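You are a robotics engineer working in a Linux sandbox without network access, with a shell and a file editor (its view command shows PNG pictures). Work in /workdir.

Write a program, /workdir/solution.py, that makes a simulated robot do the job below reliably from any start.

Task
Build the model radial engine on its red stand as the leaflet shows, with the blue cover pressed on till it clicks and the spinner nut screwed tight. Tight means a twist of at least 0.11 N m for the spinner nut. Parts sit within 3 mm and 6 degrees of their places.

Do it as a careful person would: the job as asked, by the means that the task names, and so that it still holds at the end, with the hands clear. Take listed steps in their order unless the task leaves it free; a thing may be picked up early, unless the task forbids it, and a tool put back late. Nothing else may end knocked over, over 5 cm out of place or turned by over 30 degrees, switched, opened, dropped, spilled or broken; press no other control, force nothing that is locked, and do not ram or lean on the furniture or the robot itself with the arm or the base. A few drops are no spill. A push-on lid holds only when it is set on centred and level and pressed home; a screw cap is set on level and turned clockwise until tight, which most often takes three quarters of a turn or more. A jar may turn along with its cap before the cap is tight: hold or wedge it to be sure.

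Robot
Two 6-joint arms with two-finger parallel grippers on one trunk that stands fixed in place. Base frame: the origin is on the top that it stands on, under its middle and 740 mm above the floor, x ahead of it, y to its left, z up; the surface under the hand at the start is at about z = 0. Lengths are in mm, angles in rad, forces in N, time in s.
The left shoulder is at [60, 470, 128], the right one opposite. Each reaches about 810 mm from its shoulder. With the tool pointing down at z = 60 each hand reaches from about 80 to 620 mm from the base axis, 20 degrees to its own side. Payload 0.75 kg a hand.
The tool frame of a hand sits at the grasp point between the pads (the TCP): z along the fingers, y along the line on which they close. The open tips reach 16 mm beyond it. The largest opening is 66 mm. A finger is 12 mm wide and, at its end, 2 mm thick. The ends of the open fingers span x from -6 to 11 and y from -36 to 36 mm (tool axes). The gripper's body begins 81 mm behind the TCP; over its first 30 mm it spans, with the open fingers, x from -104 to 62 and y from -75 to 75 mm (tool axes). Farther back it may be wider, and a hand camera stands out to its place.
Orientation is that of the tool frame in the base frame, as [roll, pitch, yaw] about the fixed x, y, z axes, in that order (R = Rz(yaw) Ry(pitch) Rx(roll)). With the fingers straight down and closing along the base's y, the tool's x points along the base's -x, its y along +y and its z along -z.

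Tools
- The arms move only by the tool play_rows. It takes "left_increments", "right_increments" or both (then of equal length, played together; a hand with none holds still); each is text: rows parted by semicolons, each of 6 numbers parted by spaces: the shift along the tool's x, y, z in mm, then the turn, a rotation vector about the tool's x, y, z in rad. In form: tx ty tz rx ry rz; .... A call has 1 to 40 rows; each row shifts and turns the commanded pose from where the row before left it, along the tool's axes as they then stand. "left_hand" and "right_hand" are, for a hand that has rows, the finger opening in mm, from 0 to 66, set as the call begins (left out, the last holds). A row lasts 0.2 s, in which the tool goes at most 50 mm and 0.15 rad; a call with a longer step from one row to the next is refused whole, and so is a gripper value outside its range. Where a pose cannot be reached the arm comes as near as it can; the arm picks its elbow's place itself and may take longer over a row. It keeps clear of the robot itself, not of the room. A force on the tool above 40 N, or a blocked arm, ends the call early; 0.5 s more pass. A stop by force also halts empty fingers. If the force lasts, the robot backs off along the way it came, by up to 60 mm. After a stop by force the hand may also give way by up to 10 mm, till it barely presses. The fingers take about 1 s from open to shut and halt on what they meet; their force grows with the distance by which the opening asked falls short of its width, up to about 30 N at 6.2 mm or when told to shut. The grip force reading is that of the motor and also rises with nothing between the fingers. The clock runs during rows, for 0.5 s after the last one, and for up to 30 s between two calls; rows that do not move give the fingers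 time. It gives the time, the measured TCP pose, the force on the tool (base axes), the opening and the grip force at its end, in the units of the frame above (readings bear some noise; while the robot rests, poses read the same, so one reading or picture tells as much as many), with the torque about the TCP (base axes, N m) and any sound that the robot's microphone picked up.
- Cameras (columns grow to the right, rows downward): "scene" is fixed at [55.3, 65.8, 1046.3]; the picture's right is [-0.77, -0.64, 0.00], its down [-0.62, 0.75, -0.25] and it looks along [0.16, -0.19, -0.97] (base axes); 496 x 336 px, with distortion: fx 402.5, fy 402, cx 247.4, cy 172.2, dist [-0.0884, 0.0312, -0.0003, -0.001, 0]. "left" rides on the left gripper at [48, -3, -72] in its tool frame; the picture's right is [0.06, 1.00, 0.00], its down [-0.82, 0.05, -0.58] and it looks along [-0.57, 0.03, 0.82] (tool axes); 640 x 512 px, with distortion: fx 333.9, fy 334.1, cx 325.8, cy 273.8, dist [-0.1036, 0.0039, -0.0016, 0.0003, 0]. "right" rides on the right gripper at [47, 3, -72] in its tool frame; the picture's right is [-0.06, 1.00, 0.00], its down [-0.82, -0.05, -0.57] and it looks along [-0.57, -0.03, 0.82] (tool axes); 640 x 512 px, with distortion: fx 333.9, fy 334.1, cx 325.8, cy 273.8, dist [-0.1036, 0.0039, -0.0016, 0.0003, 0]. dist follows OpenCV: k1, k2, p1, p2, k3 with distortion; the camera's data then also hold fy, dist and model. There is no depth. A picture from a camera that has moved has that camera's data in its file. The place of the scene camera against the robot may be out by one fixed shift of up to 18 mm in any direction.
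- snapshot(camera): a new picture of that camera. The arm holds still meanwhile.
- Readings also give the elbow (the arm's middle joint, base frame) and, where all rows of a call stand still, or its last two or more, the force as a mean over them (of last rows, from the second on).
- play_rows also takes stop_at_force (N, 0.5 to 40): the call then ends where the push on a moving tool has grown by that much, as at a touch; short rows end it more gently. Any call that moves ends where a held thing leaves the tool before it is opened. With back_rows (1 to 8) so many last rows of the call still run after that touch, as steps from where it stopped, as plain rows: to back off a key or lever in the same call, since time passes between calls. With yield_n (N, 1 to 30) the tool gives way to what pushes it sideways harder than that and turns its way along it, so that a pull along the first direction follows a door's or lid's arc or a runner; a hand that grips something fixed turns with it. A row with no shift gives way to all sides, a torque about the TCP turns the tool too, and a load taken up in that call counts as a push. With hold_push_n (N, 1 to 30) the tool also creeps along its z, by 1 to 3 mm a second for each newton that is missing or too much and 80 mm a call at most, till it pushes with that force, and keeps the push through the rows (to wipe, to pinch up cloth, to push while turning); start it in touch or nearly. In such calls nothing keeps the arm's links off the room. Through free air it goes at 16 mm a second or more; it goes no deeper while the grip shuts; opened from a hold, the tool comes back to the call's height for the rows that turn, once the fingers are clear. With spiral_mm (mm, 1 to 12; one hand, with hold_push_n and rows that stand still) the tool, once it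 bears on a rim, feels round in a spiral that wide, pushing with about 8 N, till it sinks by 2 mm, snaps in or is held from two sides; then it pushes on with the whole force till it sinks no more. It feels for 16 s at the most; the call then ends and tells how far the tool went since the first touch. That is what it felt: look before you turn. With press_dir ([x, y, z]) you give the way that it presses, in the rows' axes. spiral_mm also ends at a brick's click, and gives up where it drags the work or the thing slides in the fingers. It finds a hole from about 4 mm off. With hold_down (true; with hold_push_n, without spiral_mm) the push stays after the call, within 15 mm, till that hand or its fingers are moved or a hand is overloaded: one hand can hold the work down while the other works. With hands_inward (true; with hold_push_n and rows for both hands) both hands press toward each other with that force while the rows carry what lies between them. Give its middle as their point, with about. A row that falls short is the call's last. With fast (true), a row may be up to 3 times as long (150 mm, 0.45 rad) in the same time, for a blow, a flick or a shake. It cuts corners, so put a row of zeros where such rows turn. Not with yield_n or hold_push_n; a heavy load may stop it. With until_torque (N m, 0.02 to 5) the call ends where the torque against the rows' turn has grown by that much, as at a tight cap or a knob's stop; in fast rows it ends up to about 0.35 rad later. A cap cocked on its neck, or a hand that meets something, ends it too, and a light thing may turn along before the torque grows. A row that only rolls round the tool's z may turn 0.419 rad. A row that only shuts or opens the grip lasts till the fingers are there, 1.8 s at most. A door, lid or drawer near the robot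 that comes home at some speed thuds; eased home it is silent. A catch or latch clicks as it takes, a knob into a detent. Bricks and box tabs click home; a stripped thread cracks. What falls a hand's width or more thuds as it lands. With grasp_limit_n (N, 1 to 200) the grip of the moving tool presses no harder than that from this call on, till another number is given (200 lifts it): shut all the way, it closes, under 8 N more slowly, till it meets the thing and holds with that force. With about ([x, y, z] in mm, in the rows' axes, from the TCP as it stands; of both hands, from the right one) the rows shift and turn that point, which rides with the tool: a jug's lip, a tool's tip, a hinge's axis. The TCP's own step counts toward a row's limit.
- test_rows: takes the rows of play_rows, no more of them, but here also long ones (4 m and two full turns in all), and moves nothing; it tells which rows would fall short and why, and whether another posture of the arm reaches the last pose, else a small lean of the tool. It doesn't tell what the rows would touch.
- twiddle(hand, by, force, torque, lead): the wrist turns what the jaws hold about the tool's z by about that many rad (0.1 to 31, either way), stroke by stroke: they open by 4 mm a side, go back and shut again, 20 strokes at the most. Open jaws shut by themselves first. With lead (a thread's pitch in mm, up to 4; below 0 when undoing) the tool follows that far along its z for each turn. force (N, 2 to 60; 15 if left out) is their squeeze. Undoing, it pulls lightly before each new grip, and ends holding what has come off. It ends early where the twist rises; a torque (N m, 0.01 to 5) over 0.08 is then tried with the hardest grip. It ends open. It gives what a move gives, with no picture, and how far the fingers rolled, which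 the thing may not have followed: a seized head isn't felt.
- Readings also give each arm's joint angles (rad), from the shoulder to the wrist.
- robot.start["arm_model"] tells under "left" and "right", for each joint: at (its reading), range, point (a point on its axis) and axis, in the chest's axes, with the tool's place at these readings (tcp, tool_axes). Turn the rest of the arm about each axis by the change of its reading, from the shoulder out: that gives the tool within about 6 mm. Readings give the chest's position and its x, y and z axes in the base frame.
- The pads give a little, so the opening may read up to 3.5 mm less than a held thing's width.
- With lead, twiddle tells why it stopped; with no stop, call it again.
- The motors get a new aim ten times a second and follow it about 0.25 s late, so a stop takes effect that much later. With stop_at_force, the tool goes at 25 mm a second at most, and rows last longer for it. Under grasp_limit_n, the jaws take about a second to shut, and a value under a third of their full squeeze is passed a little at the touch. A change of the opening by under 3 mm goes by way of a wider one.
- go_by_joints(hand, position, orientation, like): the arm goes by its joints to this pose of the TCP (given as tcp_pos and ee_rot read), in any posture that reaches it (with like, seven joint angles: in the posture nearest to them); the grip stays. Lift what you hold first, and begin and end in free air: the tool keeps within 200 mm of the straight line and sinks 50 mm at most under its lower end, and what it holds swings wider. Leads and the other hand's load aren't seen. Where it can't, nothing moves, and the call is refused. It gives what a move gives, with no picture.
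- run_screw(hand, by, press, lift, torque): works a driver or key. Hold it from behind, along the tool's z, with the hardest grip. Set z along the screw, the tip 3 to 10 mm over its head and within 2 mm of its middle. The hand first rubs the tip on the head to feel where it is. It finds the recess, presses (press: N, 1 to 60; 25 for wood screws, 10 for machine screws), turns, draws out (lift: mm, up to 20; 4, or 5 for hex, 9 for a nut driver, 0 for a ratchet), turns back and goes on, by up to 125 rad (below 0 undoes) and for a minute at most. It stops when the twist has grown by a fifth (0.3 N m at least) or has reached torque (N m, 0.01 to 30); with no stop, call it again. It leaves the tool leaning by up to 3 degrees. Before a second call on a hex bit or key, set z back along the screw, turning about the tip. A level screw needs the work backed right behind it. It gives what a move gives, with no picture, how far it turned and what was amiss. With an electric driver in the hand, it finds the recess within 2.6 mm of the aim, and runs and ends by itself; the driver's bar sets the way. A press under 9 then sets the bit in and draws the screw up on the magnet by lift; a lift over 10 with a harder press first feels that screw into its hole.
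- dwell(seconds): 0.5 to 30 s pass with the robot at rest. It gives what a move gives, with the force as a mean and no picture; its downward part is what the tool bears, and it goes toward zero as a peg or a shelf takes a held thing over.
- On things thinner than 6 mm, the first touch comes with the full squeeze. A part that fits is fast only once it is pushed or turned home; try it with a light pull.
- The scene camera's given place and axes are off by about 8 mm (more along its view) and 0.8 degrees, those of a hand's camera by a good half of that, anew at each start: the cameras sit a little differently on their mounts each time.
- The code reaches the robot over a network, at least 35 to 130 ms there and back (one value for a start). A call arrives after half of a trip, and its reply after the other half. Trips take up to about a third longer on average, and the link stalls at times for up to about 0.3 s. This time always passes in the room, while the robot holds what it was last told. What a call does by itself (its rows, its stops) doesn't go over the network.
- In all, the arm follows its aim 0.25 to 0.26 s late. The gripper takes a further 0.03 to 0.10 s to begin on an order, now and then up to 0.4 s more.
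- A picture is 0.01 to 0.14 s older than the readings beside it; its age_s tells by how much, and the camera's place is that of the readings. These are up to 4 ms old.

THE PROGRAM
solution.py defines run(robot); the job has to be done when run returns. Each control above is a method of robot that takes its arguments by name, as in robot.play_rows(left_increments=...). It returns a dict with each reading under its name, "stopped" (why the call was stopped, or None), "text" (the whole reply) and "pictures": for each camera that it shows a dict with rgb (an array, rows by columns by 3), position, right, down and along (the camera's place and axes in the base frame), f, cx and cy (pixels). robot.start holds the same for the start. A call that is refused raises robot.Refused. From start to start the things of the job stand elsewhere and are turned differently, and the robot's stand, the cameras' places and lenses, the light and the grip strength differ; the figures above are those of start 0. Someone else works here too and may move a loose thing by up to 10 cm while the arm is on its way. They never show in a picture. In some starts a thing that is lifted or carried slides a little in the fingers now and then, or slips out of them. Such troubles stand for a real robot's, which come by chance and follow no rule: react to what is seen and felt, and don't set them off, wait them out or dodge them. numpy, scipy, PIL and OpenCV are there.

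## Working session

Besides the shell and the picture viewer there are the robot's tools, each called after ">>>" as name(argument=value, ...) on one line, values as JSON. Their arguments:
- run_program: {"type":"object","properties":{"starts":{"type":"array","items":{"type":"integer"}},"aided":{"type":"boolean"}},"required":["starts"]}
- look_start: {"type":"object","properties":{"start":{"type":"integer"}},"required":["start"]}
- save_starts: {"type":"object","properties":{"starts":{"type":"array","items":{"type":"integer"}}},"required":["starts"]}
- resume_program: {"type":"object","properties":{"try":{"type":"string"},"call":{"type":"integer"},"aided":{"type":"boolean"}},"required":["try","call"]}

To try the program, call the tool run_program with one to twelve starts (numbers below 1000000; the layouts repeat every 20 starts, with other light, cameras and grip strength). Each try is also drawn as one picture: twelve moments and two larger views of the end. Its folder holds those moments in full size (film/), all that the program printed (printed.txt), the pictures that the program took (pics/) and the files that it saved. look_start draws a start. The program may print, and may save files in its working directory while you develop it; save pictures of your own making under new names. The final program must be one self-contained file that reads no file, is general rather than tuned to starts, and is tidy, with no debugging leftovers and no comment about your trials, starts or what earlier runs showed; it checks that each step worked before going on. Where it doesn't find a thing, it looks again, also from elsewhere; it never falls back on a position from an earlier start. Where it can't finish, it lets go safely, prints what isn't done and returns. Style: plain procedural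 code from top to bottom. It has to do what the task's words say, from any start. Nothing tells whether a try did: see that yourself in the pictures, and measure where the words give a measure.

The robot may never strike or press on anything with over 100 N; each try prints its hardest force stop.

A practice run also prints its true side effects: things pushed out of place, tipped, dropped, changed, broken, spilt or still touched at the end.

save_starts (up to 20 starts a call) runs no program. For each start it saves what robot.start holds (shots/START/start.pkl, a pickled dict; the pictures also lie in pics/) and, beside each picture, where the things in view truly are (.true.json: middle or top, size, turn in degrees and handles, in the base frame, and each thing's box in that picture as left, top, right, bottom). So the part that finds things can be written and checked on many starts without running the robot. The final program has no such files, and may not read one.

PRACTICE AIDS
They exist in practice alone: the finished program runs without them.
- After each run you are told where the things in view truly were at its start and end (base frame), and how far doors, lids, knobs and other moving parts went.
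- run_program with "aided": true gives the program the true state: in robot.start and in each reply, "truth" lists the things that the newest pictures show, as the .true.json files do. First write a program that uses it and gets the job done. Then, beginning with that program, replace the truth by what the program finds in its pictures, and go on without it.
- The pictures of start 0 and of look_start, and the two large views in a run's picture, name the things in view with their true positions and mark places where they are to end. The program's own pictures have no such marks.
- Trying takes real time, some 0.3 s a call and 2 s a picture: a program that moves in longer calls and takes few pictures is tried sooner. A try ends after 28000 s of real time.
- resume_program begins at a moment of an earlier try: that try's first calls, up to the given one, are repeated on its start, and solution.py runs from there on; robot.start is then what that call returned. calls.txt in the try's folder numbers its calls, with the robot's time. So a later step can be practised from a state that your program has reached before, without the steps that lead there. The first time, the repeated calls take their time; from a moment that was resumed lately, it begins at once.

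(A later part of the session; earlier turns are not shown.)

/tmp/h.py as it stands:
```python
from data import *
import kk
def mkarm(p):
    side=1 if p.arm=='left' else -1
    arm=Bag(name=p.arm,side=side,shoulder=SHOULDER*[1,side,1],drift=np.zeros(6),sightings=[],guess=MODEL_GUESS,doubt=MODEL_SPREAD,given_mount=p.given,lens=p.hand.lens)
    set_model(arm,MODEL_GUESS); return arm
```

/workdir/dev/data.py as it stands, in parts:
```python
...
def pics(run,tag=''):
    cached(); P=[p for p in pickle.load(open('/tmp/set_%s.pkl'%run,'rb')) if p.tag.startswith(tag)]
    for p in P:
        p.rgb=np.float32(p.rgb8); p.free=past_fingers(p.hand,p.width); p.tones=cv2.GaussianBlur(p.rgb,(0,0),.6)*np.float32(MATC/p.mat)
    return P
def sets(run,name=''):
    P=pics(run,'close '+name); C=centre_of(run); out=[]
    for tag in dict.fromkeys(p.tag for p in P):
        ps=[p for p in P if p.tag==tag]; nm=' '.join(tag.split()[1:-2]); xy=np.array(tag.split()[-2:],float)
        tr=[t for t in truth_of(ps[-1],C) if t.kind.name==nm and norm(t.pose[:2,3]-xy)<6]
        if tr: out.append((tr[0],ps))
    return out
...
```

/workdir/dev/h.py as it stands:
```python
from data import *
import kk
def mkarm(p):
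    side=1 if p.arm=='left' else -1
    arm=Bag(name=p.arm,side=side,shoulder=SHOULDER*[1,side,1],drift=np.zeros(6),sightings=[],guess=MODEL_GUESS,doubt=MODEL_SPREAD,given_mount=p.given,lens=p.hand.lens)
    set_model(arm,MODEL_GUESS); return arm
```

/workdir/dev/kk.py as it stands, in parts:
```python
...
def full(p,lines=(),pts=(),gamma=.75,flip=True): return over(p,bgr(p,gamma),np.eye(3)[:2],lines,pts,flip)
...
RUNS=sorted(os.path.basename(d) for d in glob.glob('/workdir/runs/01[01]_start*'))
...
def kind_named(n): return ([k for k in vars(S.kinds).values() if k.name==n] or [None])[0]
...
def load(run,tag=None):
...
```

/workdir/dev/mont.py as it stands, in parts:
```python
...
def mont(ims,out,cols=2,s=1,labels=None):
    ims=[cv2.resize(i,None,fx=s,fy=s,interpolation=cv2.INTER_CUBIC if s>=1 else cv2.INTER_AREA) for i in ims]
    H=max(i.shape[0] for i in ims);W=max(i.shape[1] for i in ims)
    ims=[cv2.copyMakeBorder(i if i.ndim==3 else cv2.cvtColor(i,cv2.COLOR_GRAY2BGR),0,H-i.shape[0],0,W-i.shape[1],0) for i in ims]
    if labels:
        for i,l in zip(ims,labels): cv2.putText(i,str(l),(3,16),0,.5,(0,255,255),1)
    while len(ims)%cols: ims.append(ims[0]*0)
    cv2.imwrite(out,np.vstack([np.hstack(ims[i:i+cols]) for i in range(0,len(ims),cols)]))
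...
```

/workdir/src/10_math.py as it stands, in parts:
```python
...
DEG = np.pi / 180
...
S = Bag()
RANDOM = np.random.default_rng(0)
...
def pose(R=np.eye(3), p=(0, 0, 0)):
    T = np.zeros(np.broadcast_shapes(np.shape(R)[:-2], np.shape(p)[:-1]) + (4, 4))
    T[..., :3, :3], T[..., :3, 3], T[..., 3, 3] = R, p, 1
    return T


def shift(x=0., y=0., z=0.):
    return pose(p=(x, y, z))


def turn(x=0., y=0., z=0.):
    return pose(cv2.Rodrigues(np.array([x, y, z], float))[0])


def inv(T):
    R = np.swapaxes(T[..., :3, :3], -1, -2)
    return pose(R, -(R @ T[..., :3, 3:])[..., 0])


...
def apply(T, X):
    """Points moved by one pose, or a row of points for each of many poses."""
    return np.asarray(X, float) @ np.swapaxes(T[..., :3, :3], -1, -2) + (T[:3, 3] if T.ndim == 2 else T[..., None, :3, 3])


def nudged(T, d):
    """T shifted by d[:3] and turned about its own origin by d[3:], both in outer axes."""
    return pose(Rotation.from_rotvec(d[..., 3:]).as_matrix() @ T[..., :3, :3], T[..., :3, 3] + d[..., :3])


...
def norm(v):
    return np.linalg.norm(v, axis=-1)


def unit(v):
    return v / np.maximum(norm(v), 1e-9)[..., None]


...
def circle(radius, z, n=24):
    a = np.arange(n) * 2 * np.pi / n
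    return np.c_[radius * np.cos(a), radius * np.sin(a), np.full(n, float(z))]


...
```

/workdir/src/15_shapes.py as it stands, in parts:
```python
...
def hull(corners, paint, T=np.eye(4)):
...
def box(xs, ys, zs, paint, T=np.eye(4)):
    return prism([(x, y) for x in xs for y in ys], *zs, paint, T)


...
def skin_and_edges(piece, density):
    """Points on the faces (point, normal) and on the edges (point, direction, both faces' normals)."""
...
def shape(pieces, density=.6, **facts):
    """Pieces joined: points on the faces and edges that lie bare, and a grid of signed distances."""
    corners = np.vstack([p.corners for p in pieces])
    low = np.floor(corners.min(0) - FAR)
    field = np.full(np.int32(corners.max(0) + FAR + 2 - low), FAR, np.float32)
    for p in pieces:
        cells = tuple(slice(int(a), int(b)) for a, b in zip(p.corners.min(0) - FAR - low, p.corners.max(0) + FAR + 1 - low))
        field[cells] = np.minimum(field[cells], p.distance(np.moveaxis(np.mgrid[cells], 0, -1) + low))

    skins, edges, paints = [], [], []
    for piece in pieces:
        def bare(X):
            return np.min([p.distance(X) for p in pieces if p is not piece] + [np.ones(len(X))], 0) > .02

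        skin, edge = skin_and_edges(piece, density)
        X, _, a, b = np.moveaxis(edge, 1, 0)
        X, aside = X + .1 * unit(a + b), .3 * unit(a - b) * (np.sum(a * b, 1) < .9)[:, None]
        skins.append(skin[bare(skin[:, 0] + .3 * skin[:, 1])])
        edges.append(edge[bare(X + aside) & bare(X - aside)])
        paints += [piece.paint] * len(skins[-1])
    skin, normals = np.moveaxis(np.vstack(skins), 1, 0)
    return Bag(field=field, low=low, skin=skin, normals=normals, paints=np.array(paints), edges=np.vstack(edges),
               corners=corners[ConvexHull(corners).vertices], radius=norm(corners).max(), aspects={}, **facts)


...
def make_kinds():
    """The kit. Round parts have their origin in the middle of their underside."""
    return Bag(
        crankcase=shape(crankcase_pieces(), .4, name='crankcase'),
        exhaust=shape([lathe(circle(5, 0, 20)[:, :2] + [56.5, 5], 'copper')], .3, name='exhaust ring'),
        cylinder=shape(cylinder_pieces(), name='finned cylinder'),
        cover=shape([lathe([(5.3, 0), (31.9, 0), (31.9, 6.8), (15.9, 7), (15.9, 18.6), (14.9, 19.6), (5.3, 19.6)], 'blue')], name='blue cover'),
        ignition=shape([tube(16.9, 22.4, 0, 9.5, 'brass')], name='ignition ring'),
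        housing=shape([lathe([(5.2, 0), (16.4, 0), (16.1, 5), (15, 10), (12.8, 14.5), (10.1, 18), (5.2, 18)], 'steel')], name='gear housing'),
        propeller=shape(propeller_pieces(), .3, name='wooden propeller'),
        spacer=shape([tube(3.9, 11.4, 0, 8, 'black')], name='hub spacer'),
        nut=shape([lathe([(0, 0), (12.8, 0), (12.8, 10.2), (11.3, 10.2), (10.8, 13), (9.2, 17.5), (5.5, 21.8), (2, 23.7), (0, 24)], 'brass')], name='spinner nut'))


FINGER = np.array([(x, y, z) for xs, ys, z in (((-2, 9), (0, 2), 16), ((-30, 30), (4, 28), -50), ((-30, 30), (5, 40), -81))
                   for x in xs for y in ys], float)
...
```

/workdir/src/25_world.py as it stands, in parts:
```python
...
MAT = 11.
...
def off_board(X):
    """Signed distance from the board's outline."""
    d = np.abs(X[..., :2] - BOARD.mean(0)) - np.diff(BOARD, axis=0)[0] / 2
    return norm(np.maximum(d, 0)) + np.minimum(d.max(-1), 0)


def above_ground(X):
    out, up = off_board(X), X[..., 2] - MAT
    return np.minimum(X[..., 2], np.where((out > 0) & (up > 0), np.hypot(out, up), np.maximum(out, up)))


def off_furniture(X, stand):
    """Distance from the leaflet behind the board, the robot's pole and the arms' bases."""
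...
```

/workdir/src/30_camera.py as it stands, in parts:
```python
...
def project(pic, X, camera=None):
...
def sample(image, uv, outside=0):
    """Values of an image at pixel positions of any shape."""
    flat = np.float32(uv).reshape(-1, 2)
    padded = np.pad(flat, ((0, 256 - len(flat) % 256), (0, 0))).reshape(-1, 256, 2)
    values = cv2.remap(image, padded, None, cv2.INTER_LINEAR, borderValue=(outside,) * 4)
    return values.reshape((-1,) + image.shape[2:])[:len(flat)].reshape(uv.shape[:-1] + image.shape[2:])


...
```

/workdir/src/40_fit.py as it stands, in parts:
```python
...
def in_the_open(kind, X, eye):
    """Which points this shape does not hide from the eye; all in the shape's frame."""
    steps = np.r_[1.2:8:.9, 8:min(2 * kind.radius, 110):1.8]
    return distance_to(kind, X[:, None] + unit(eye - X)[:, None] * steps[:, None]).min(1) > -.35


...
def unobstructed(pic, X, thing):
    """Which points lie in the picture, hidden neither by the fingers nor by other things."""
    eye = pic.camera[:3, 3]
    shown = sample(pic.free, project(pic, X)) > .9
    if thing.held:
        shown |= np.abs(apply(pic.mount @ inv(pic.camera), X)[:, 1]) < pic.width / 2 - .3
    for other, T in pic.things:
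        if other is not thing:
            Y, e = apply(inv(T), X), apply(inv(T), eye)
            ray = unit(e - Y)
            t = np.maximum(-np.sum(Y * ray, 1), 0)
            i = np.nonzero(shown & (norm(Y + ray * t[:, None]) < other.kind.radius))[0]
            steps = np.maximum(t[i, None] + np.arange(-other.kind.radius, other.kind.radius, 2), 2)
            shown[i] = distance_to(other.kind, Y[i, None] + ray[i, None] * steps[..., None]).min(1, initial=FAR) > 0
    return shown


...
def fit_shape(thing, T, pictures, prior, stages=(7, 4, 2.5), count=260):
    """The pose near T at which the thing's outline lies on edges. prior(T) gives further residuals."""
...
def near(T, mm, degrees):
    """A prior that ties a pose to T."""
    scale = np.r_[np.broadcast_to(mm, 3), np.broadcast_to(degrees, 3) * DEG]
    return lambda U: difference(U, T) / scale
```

View /workdir/v/a.png

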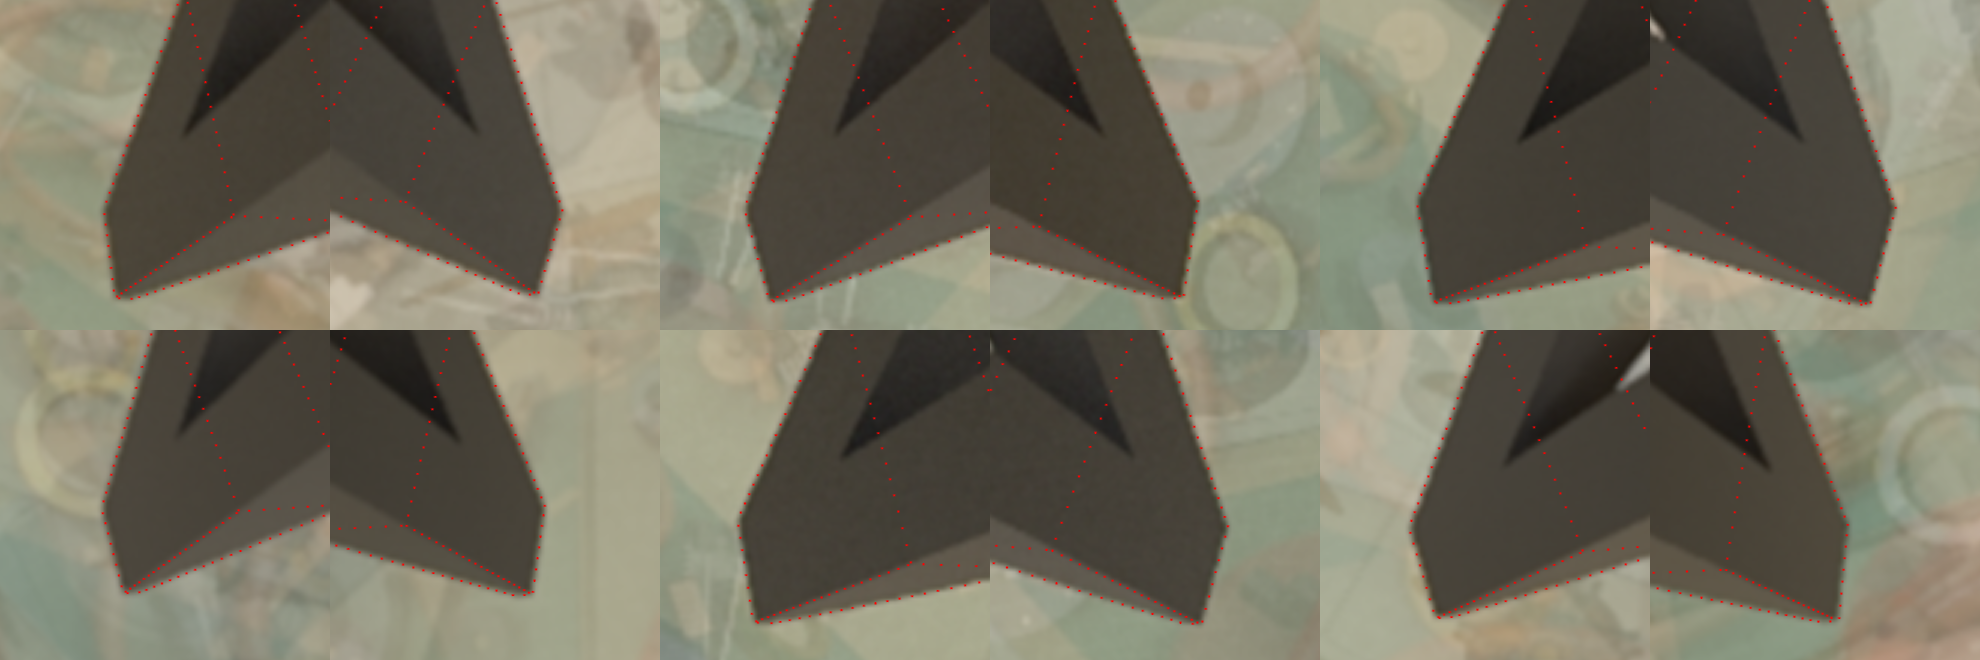

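```bash
cd /workdir; python3 - <<'E'
s=open('src/15_shapes.py').read()
a=s.index('FINGER = ')
s=s[:a]+'''FINGER = np.array([[(x, y, z) for x in xs for y in ys] for xs, ys, z in (
    ((-1.9, 8.1), (.2, 1.8), 16), ((-9.3, 13.5), (1.8, 11.4), -9), ((-24, 24), (4, 28), -50), ((-30, 30), (5, 40), -81))], float)


def make_hand():
    """Points on a finger, and on the gripper's body and the wrist, in tool axes."""
    tip, root = hull(FINGER[:2].reshape(-1, 3), ''), hull(FINGER[1:].reshape(-1, 3), '')
    finger = [skin_and_edges(piece, density)[which][:, 0]
              for piece, which, density in ((tip, 0, .1), (tip, 1, .3), (root, 0, .012), (root, 1, .02))]
    body = [box((-45, 30), (-75, 75), (-111, -81), ''), box((30, 64), (-22, 22), (-110, -68), ''),
            box((-120, -45), (-32, 32), (-145, -92), ''), box((-45, 45), (-40, 40), (-240, -111), '')]
    return np.vstack(finger), np.vstack([points[:, 0] for piece in body for points in skin_and_edges(piece, .004)])
'''
s=s.replace("""        crankcase=shape(""","""        fingertips=shape([hull((FINGER[:2].reshape(-1, 3) + [0, 33, 0]) * [1, side, 1], 'black') for side in (-1, 1)], name='fingertips'),
        crankcase=shape(""")
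open('src/15_shapes.py','w').write(s)
E
cat > dev/truthfit.py <<'E'
from data import *
out={}
for run in RUNS:
    L=[]
    for t,ps in sets(run):
        th=Bag(kind=t.kind,held=False); best=None
        rolls=(0,) if t.tilt<.9 else (1.57,-1.57)
        for roll in rolls:
          for a in np.arange(0,6.28,1.57) if .08<t.tilt<.9 else (0,):
            tl=t.tilt if t.tilt<.9 else 0
            T=shift(*t.centre)@turn(z=t.yaw)@turn(tl*np.cos(a),tl*np.sin(a))@turn(x=roll)@shift(*-t.mid)
            f=fit_shape(th,T,ps,near(T,2,10))
            if best is None or f.match>best.match: best=f
        L.append((t.kind.name,best.pose,best.match,t.centre,t.tilt))
    out[run]=L; print(run,' '.join('%s%.2f'%(n[:2],m) for n,T,m,c,tl in L))
pickle.dump(out,open('/workdir/dev/poses.pkl','wb'))
E
./py truthfit.py
cat > /tmp/g.py <<'E'
from data import *
D=pickle.load(open('/workdir/dev/poses.pkl','rb')); V={}
for run in RUNS:
    P=pics(run,'survey'); S.things=[S.engine]+[Bag(kind=kind_named(n),pose=T,held=False,m=m) for n,T,m,c,tl in D[run]]
    for p in P:
        p.things=[(t,t.pose) for t in S.things]; eye=p.camera[:3,3]
        for t in S.things:
            if getattr(t,'m',1)<.4 or norm(eye-t.pose[:3,3])>420: continue
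            k=t.kind; e=apply(inv(t.pose),eye); i=np.nonzero(np.sum(unit(e-k.skin)*k.normals,1)>.45)[0]; i=i[::len(i)//150+1]; i=i[in_the_open(k,k.skin[i],e)]
            X=apply(t.pose,k.skin[i]); ok=unobstructed(p,X,t); c=sample(p.tones,project(p,X[ok]))
            for pa in set(k.paints): V.setdefault(k.name[:8]+' '+pa,[]).append(c[k.paints[i][ok]==pa])
        X=np.c_[RANDOM.uniform(-240,110,1500),RANDOM.uniform(-330,330,1500),np.zeros(1500)]; X[:,2]=11*(off_board(X)<0)
        X=X[(norm(X-eye)<420)&(np.abs(off_board(X))>12)&(off_furniture(X,p.stand)>25)]; X=X[unobstructed(p,X,Bag(held=False))]
        c=sample(p.tones,project(p,X)); V.setdefault('mat',[]).append(c[X[:,2]>0]); V.setdefault('table',[]).append(c[X[:,2]==0])
V={k:np.vstack(v) for k,v in V.items()}; pickle.dump(V,open('/tmp/cols.pkl','wb'))
ims=[]
for k,c in sorted(V.items()):
    l=np.log(c+3); f=np.c_[l[:,0]-l[:,1],l[:,2]-l[:,1],l.mean(1)]
    print('%-16s'%k,len(c),*np.percentile(f,[5,25,50,75,95],axis=0).T)
    im=np.full((500,250,3),255,'u1')
    for (a,b,L),col in zip(f[::len(f)//3000+1],c[::len(f)//3000+1]):
        col=tuple(np.clip(col[::-1]*1.,0,230).tolist())
        cv2.circle(im,(int(100+a*140),int(70-b*110)),1,col,-1); cv2.circle(im,(int(100+(a-b)*70),int(500-(L-2)*65)),1,col,-1)
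    cv2.line(im,(100,0),(100,500),(0,0,255),1); cv2.line(im,(0,70),(250,70),(0,0,255),1); cv2.putText(im,k,(2,12),0,.45,(0,0,0),1); ims.append(im)
mont(ims,'/workdir/v/a.png',7,1)
E
./py /tmp/g.py
```

```text
010_start20 fi0.62 fi0.64 fi0.65 fi0.67 fi0.65 fi0.64 wo0.51 ex0.66 fi0.62 ig0.62 ge0.59 hu0.58 bl0.62 sp0.62
010_start23 fi0.66 fi0.66 fi0.63 fi0.65 fi0.60 fi0.63 wo0.51 ex0.60 fi0.62 ig0.64 ge0.63 hu0.59 bl0.60 sp0.66
011_start21 fi0.64 fi0.61 fi0.68 fi0.65 fi0.66 fi0.63 fi0.63 ge0.69 ex0.65 ig0.62 wo0.58 hu0.66 bl0.65 sp0.74
011_start22 fi0.63 fi0.64 fi0.67 fi0.66 fi0.68 fi0.68 fi0.62 wo0.50 ex0.74 ig0.64 ge0.57 hu0.67 bl0.68 sp0.72
011_start24 fi0.62 fi0.68 fi0.65 fi0.64 fi0.60 fi0.66 wo0.52 ex0.71 fi0.69 ig0.65 ge0.73 hu0.66 bl0.66 sp0.68
011_start25 fi0.62 fi0.64 fi0.64 fi0.60
011_start29 fi0.56 fi0.66 fi0.65 fi0.60 fi0.56 fi0.60 fi0.62 wo0.48 ex0.70 ig0.66 ge0.68 hu0.67 bl0.66 sp0.67
011_start32 fi0.62 fi0.65 fi0.65 fi0.64 fi0.65 fi0.56 fi0.62 wo0.53 ex0.66 ig0.61 ge0.64 hu0.52 bl0.53 sp0.63
011_start33 fi0.65 fi0.66 fi0.63 fi0.67 fi0.66 fi0.58 fi0.65 bl0.57 ex0.73 ig0.63 ge0.61 wo0.50 hu0.66 sp0.71
011_start35 fi0.43 fi0.61 fi0.62 fi0.62 fi0.65 fi0.61 wo0.57 ex0.73 ig0.62 ge0.69 hu0.67 bl0.66 sp0.71
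011_start36 fi0.64 fi0.64 fi0.64 fi0.59 fi0.67 fi0.64 fi0.66 ex0.73 ig0.65 ge0.70 wo0.52 hu0.64 bl0.64 sp0.67
011_start38 fi0.60 fi0.67 fi0.56 fi0.59 fi0.61 fi0.64 wo0.54 ex0.62 fi0.59 ig0.63 ge0.72 hu0.65 bl0.53 sp0.60
blue cov blue    6078 [-0.27 -0.19 -0.15 -0.11 -0.06] [0.03 0.09 0.12 0.15 0.18] [3.67 4.57 4.73 4.84 4.99]
crankcas black   644 [0.01 0.07 0.29 0.55 0.75] [-0.2  -0.09 -0.05 -0.03 -0.  ] [2.41 3.16 3.93 4.15 4.45]
crankcas red     5160 [0.26 0.44 0.57 0.66 0.76] [-0.22 -0.11 -0.08 -0.06 -0.03] [3.25 4.03 4.23 4.39 4.69]
crankcas steel   2199 [-0.02  0.01  0.03  0.06  0.32] [-0.19 -0.09 -0.05 -0.02  0.  ] [3.68 4.21 4.66 4.97 5.33]
exhaust  copper  5824 [0.31 0.43 0.49 0.53 0.57] [-0.5  -0.44 -0.4  -0.34 -0.26] [3.87 4.28 4.5  4.65 4.81]
finned c black   22519 [-0.13  0.01  0.04  0.08  0.17] [-0.29 -0.14 -0.07 -0.04 -0.01] [2.77 3.25 3.73 4.22 4.81]
finned c steel   18298 [-0.41 -0.01  0.02  0.05  0.16] [-0.32 -0.16 -0.06 -0.03  0.  ] [3.49 4.2  4.61 4.93 5.3 ]
gear hou steel   4939 [-0.11  0.02  0.1   0.14  0.17] [-0.32 -0.27 -0.2  -0.07 -0.  ] [3.86 4.41 4.57 4.91 5.4 ]
hub spac black   5741 [-0.35 -0.07  0.01  0.04  0.11] [-0.31 -0.12 -0.05 -0.02 -0.  ] [2.9  3.92 4.22 4.37 4.66]
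ignition brass   4709 [-0.1   0.08  0.21  0.28  0.43] [-1.74 -1.12 -0.97 -0.74 -0.19] [3.26 4.03 4.5  4.85 5.39]
mat              39992 [-0.44 -0.43 -0.41 -0.39 -0.07] [-0.26 -0.23 -0.22 -0.21 -0.19] [4.06 4.28 4.38 4.46 4.56]
spinner  brass   5783 [-0.38  0.08  0.22  0.34  0.4 ] [-1.96 -1.66 -1.44 -1.05 -0.49] [3.19 3.55 3.8  4.07 4.86]
table            11531 [0.11 0.14 0.15 0.16 0.18] [-0.34 -0.31 -0.29 -0.27 -0.24] [4.66 4.93 5.04 5.11 5.2 ]
wooden p wood    6587 [0.21 0.38 0.44 0.48 0.52] [-0.74 -0.66 -0.59 -0.47 -0.22] [4.03 4.37 4.52 4.68 4.98]
```

View /workdir/v/a.png

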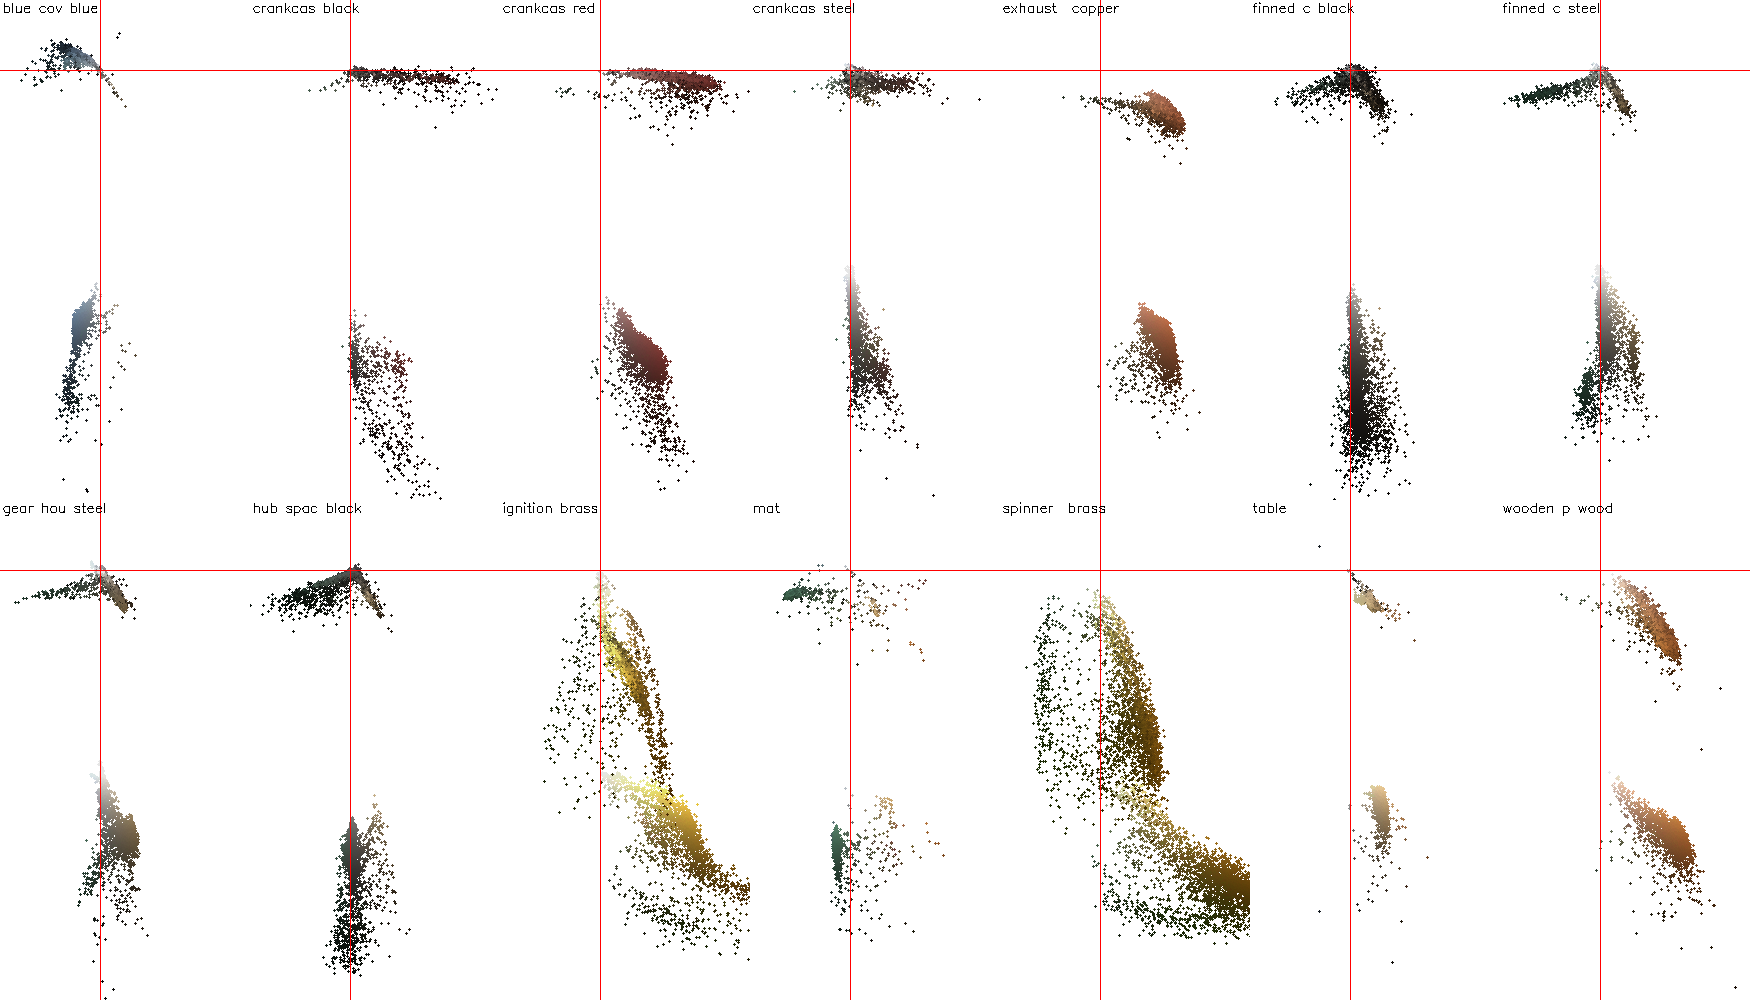

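```bash
cd /workdir
python3 - <<'E'
s=open('src/40_fit.py').read()
s=s.replace("""    for other, T in pic.things:
        if other is not thing:
            Y, e = apply(inv(T), X), apply(inv(T), eye)
""","""    for other in S.things:
        if other is not thing and other.pose is not None:
            Y, e = apply(inv(other.pose), X), apply(inv(other.pose), eye)
""")
open('src/40_fit.py','w').write(s)
s=open('src/15_shapes.py').read()
s=s.replace("radius=norm(corners).max(), aspects={}, **facts)","radius=norm(corners).max(), middle=(corners.min(0) + corners.max(0)) / 2, **facts)")
open('src/15_shapes.py','w').write(s)
E
cat > src/50_find.py <<'E'


# ---------------------------------------------------------------- finding the parts

MAT_COLOUR = np.float32([62, 95, 76])
COLOURS = dict(  # log of red over green, of blue over green and of brightness: middle, then spread
    mat=[(-.41, -.22, 4.2), (.07, .05, .4)], table=[(.15, -.29, 4.95), (.04, .05, .35)], blue=[(-.15, .12, 4.6), (.08, .06, .5)],
    grey=[(.02, -.04, 4.8), (.05, .06, .45)], black=[(.03, -.08, 3.3), (.12, .1, .45)], brass=[(.15, -1.2, 4.2), (.17, .4, .8)],
    orange=[(.46, -.48, 4.5), (.08, .15, .35)], red=[(.55, -.08, 4.1), (.15, .06, .4)])
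LOOKS = dict(steel=dict(grey=1, black=.6, table=.25, mat=.15), black=dict(black=1, grey=.6), blue=dict(blue=1, grey=.2), red=dict(red=1),
             brass=dict(brass=1, grey=.25, orange=.2), copper=dict(orange=1, red=.3), wood=dict(orange=1, brass=.3, red=.2))


def develop(arm, pic):
    """Even out the camera's colour cast by the mat's green, and name the colour of each pixel."""
    pic.tones = cv2.GaussianBlur(pic.rgb, (0, 0), .6) * np.float32(MAT_COLOUR / np.median(arm.greens, 0))
    r, g, b = cv2.split(np.log(cv2.GaussianBlur(pic.tones, (0, 0), .7) + 3))
    features = r - g, b - g, (r + g + b) / 3
    cost = [3.5 * np.log1p(sum(((f - m) / s) ** 2 for f, m, s in zip(features, *colour)) / 4) + np.log(np.prod(colour[1])).item()
            for colour in COLOURS.values()]
    pic.names = np.uint8(np.where(pic.free > 0, np.argmin(cost, 0), len(COLOURS)))


def colour_at(pic, X):
    """The index into COLOURS of what shows at each point; one beyond the last where nothing does."""
    u, v = np.moveaxis(np.int32(project(pic, X) + 1.5) - 1, -1, 0)
    rows, columns = pic.names.shape
    inside = (u >= 0) & (u < columns) & (v >= 0) & (v < rows)
    return np.where(inside, pic.names[v * inside, u * inside], len(COLOURS))


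def likeness(paints, unseen):
    return np.array([[LOOKS[paint].get(name, 0) for name in COLOURS] + [unseen] for paint in paints], np.float32)


def colour_match(kind, T, pictures, count=150):
    """For each pose in T: how much of the shape's face has its own colours in the pictures."""
    pick = slice(0, None, len(kind.skin) // count + 1)
    X, normals = apply(T, kind.skin[pick]), kind.normals[pick] @ np.swapaxes(T[..., :3, :3], -1, -2)
    table, total, weights = likeness(kind.paints[pick], .3), 0, 0
    for pic in pictures:
        to, names = pic.camera[:3, 3] - X, colour_at(pic, X)
        weight = np.maximum(np.sum(normals * to, -1), 0) / norm(to) ** 3 * np.where(names < len(COLOURS), 1, .3)
        total, weights = total + np.sum(weight * table[np.arange(len(table)), names], -1), weights + weight.sum(-1)
    return total / weights


def ground_height(X):
    return np.where(off_board(X) < 0, MAT, 0.)


def rested(kind, T):
    """The pose that a shape comes to when it is let down at T onto table and board."""
    points = np.vstack([kind.skin[::len(kind.skin) // 200 + 1], kind.corners]) - kind.middle
    T = T @ shift(*kind.middle)
    tips = np.c_[np.zeros((9, 3)), np.vstack([np.zeros(3), circle(2.5 * DEG, 0, 8)])]
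    for _ in range(18):
        options = nudged(T, tips)
        X = apply(options, points)
        options[:, 2, 3] += (ground_height(X) - X[..., 2]).max(1)
        best = np.argmin(options[:, 2, 3] + .05 * (np.arange(9) > 0))
        T = options[best]
        if best == 0:
            break
    return T @ shift(*-kind.middle)


def best_views(pictures, X, count=3):
    """The pictures that show the points X best."""
    def merit(pic):
        to = pic.camera[:3, 3] - X.mean(0)
        return np.mean(colour_at(pic, X) < len(COLOURS)) ** 2 * unit(to)[2] / norm(to)

    ranked = sorted(pictures, key=merit, reverse=True)[:count]
    return [pic for pic in ranked if merit(pic) > max(.4 * merit(ranked[0]), 5e-4)]


def spots_for(kind, pictures, places, cell=2.):
    """Where the pictures, laid flat, show a patch of this kind's colour and outline: position and heading, best first."""
    low, high = places.min(0) - kind.radius, places.max(0) + kind.radius
    X = np.stack(np.meshgrid(np.arange(low[0], high[0], cell), np.arange(low[1], high[1], cell), [0.], indexing='ij'), -1)[:, :, 0]
    top = kind.skin[kind.normals[:, 2] > .5]
    X[..., 2] = ground_height(X) * 1.3 + np.median(top[:, 2]) - kind.skin[:, 2].min()
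    table, total, weights = likeness(set(kind.paints), 0).max(0), 0, 1e-6
    for pic in pictures:
        to, names = pic.camera[:3, 3] - X, colour_at(pic, X)
        weight = (names < len(COLOURS)) * unit(to)[..., 2] ** 4 / norm(to) ** 2 * 1e5
        total, weights = total + weight * table[names], weights + weight
    flat = np.float32(total / (weights + .03))
    half, headings, scores = int(kind.radius / cell) + 6, np.arange(kind.headings) * np.pi / kind.headings, []
    for angle in headings:
        patch = np.zeros((2 * half + 1,) * 2, np.uint8)
        patch[tuple(np.int32(apply(turn(z=angle), kind.skin - kind.middle)[:, :2] / cell + half + .5).T)] = 1
        patch = cv2.morphologyEx(patch, cv2.MORPH_CLOSE, np.ones((2, 2)))
        halo = cv2.dilate(patch, np.ones((11, 11))) - cv2.dilate(patch, np.ones((3, 3)))
        scores.append(cv2.filter2D(flat, -1, patch / patch.sum() - halo / halo.sum()))
    score = np.max(scores, 0)
    peaks = np.argwhere((score == cv2.dilate(score, np.ones((13, 13)))) & (score > .1))
    spots = [Bag(at=X[i, j], heading=headings[np.argmax([s[i, j] for s in scores])], score=score[i, j]) for i, j in peaks]
    return sorted((s for s in spots if norm(places[:, :2] - s.at[:2]).min() < 30), key=lambda s: -s.score)


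def judged(thing, T, pictures, prior, stages):
    fit = fit_shape(thing, T, pictures, prior, stages)
    fit.colour = colour_match(thing.kind, fit.pose, pictures, 400)
    sunk = -above_ground(apply(fit.pose, thing.kind.corners)).min()
    fit.score = fit.match * min(fit.colour / thing.kind.plain, 1.15) ** .5 - .02 * max(sunk - 2, 0) - .01 * max(-sunk - 10, 0)
    return fit


def pose_at(thing, spot, pictures):
    """The best fit of a thing near a spot, whichever way it lies."""
    kind, fits = thing.kind, []
    for lie in kind.lies:
        T = shift(*spot.at) @ turn(z=spot.heading) @ lie @ shift(*-kind.middle)
        for size in (1, .4):
            T = rested(kind, T)
            jolts = RANDOM.normal(size=(200, 6)) * [4, 4, 0, 0, 0, 5 / kind.radius] * size
            jolts[:, 2] = RANDOM.choice([0, 7], 200) * (off_board(spot.at) < 0)
            options = nudged(T, jolts)
            T = options[np.argsort(colour_match(kind, options, pictures))[-8:]].mean(0)
            T[:3, :3] = Rotation.from_matrix(T[:3, :3]).as_matrix()
        fits.append(judged(thing, T, pictures, near(T, 4, (12, 12, 10)), (7, 4, 2.5)))
    return max(fits, key=lambda fit: fit.score)
E
cat > /tmp/g.py <<'E'
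from data import *
import time
run='011_start38'
P=pics(run,'survey')
t=time.time()
for p in P: develop(Bag(greens=[p.mat]),p)
print(time.time()-t)
pal=np.array([(60,140,60),(170,210,230),(255,120,60),(200,200,200),(0,0,0),(0,230,255),(0,110,255),(60,0,200),(90,60,90)],'u1')
mont([pal[p.names][::-1,::-1] for p in P[:12]],'/workdir/v/a.png',4,.75)
E
./py /tmp/g.py
```

```text
0.2345724105834961
```

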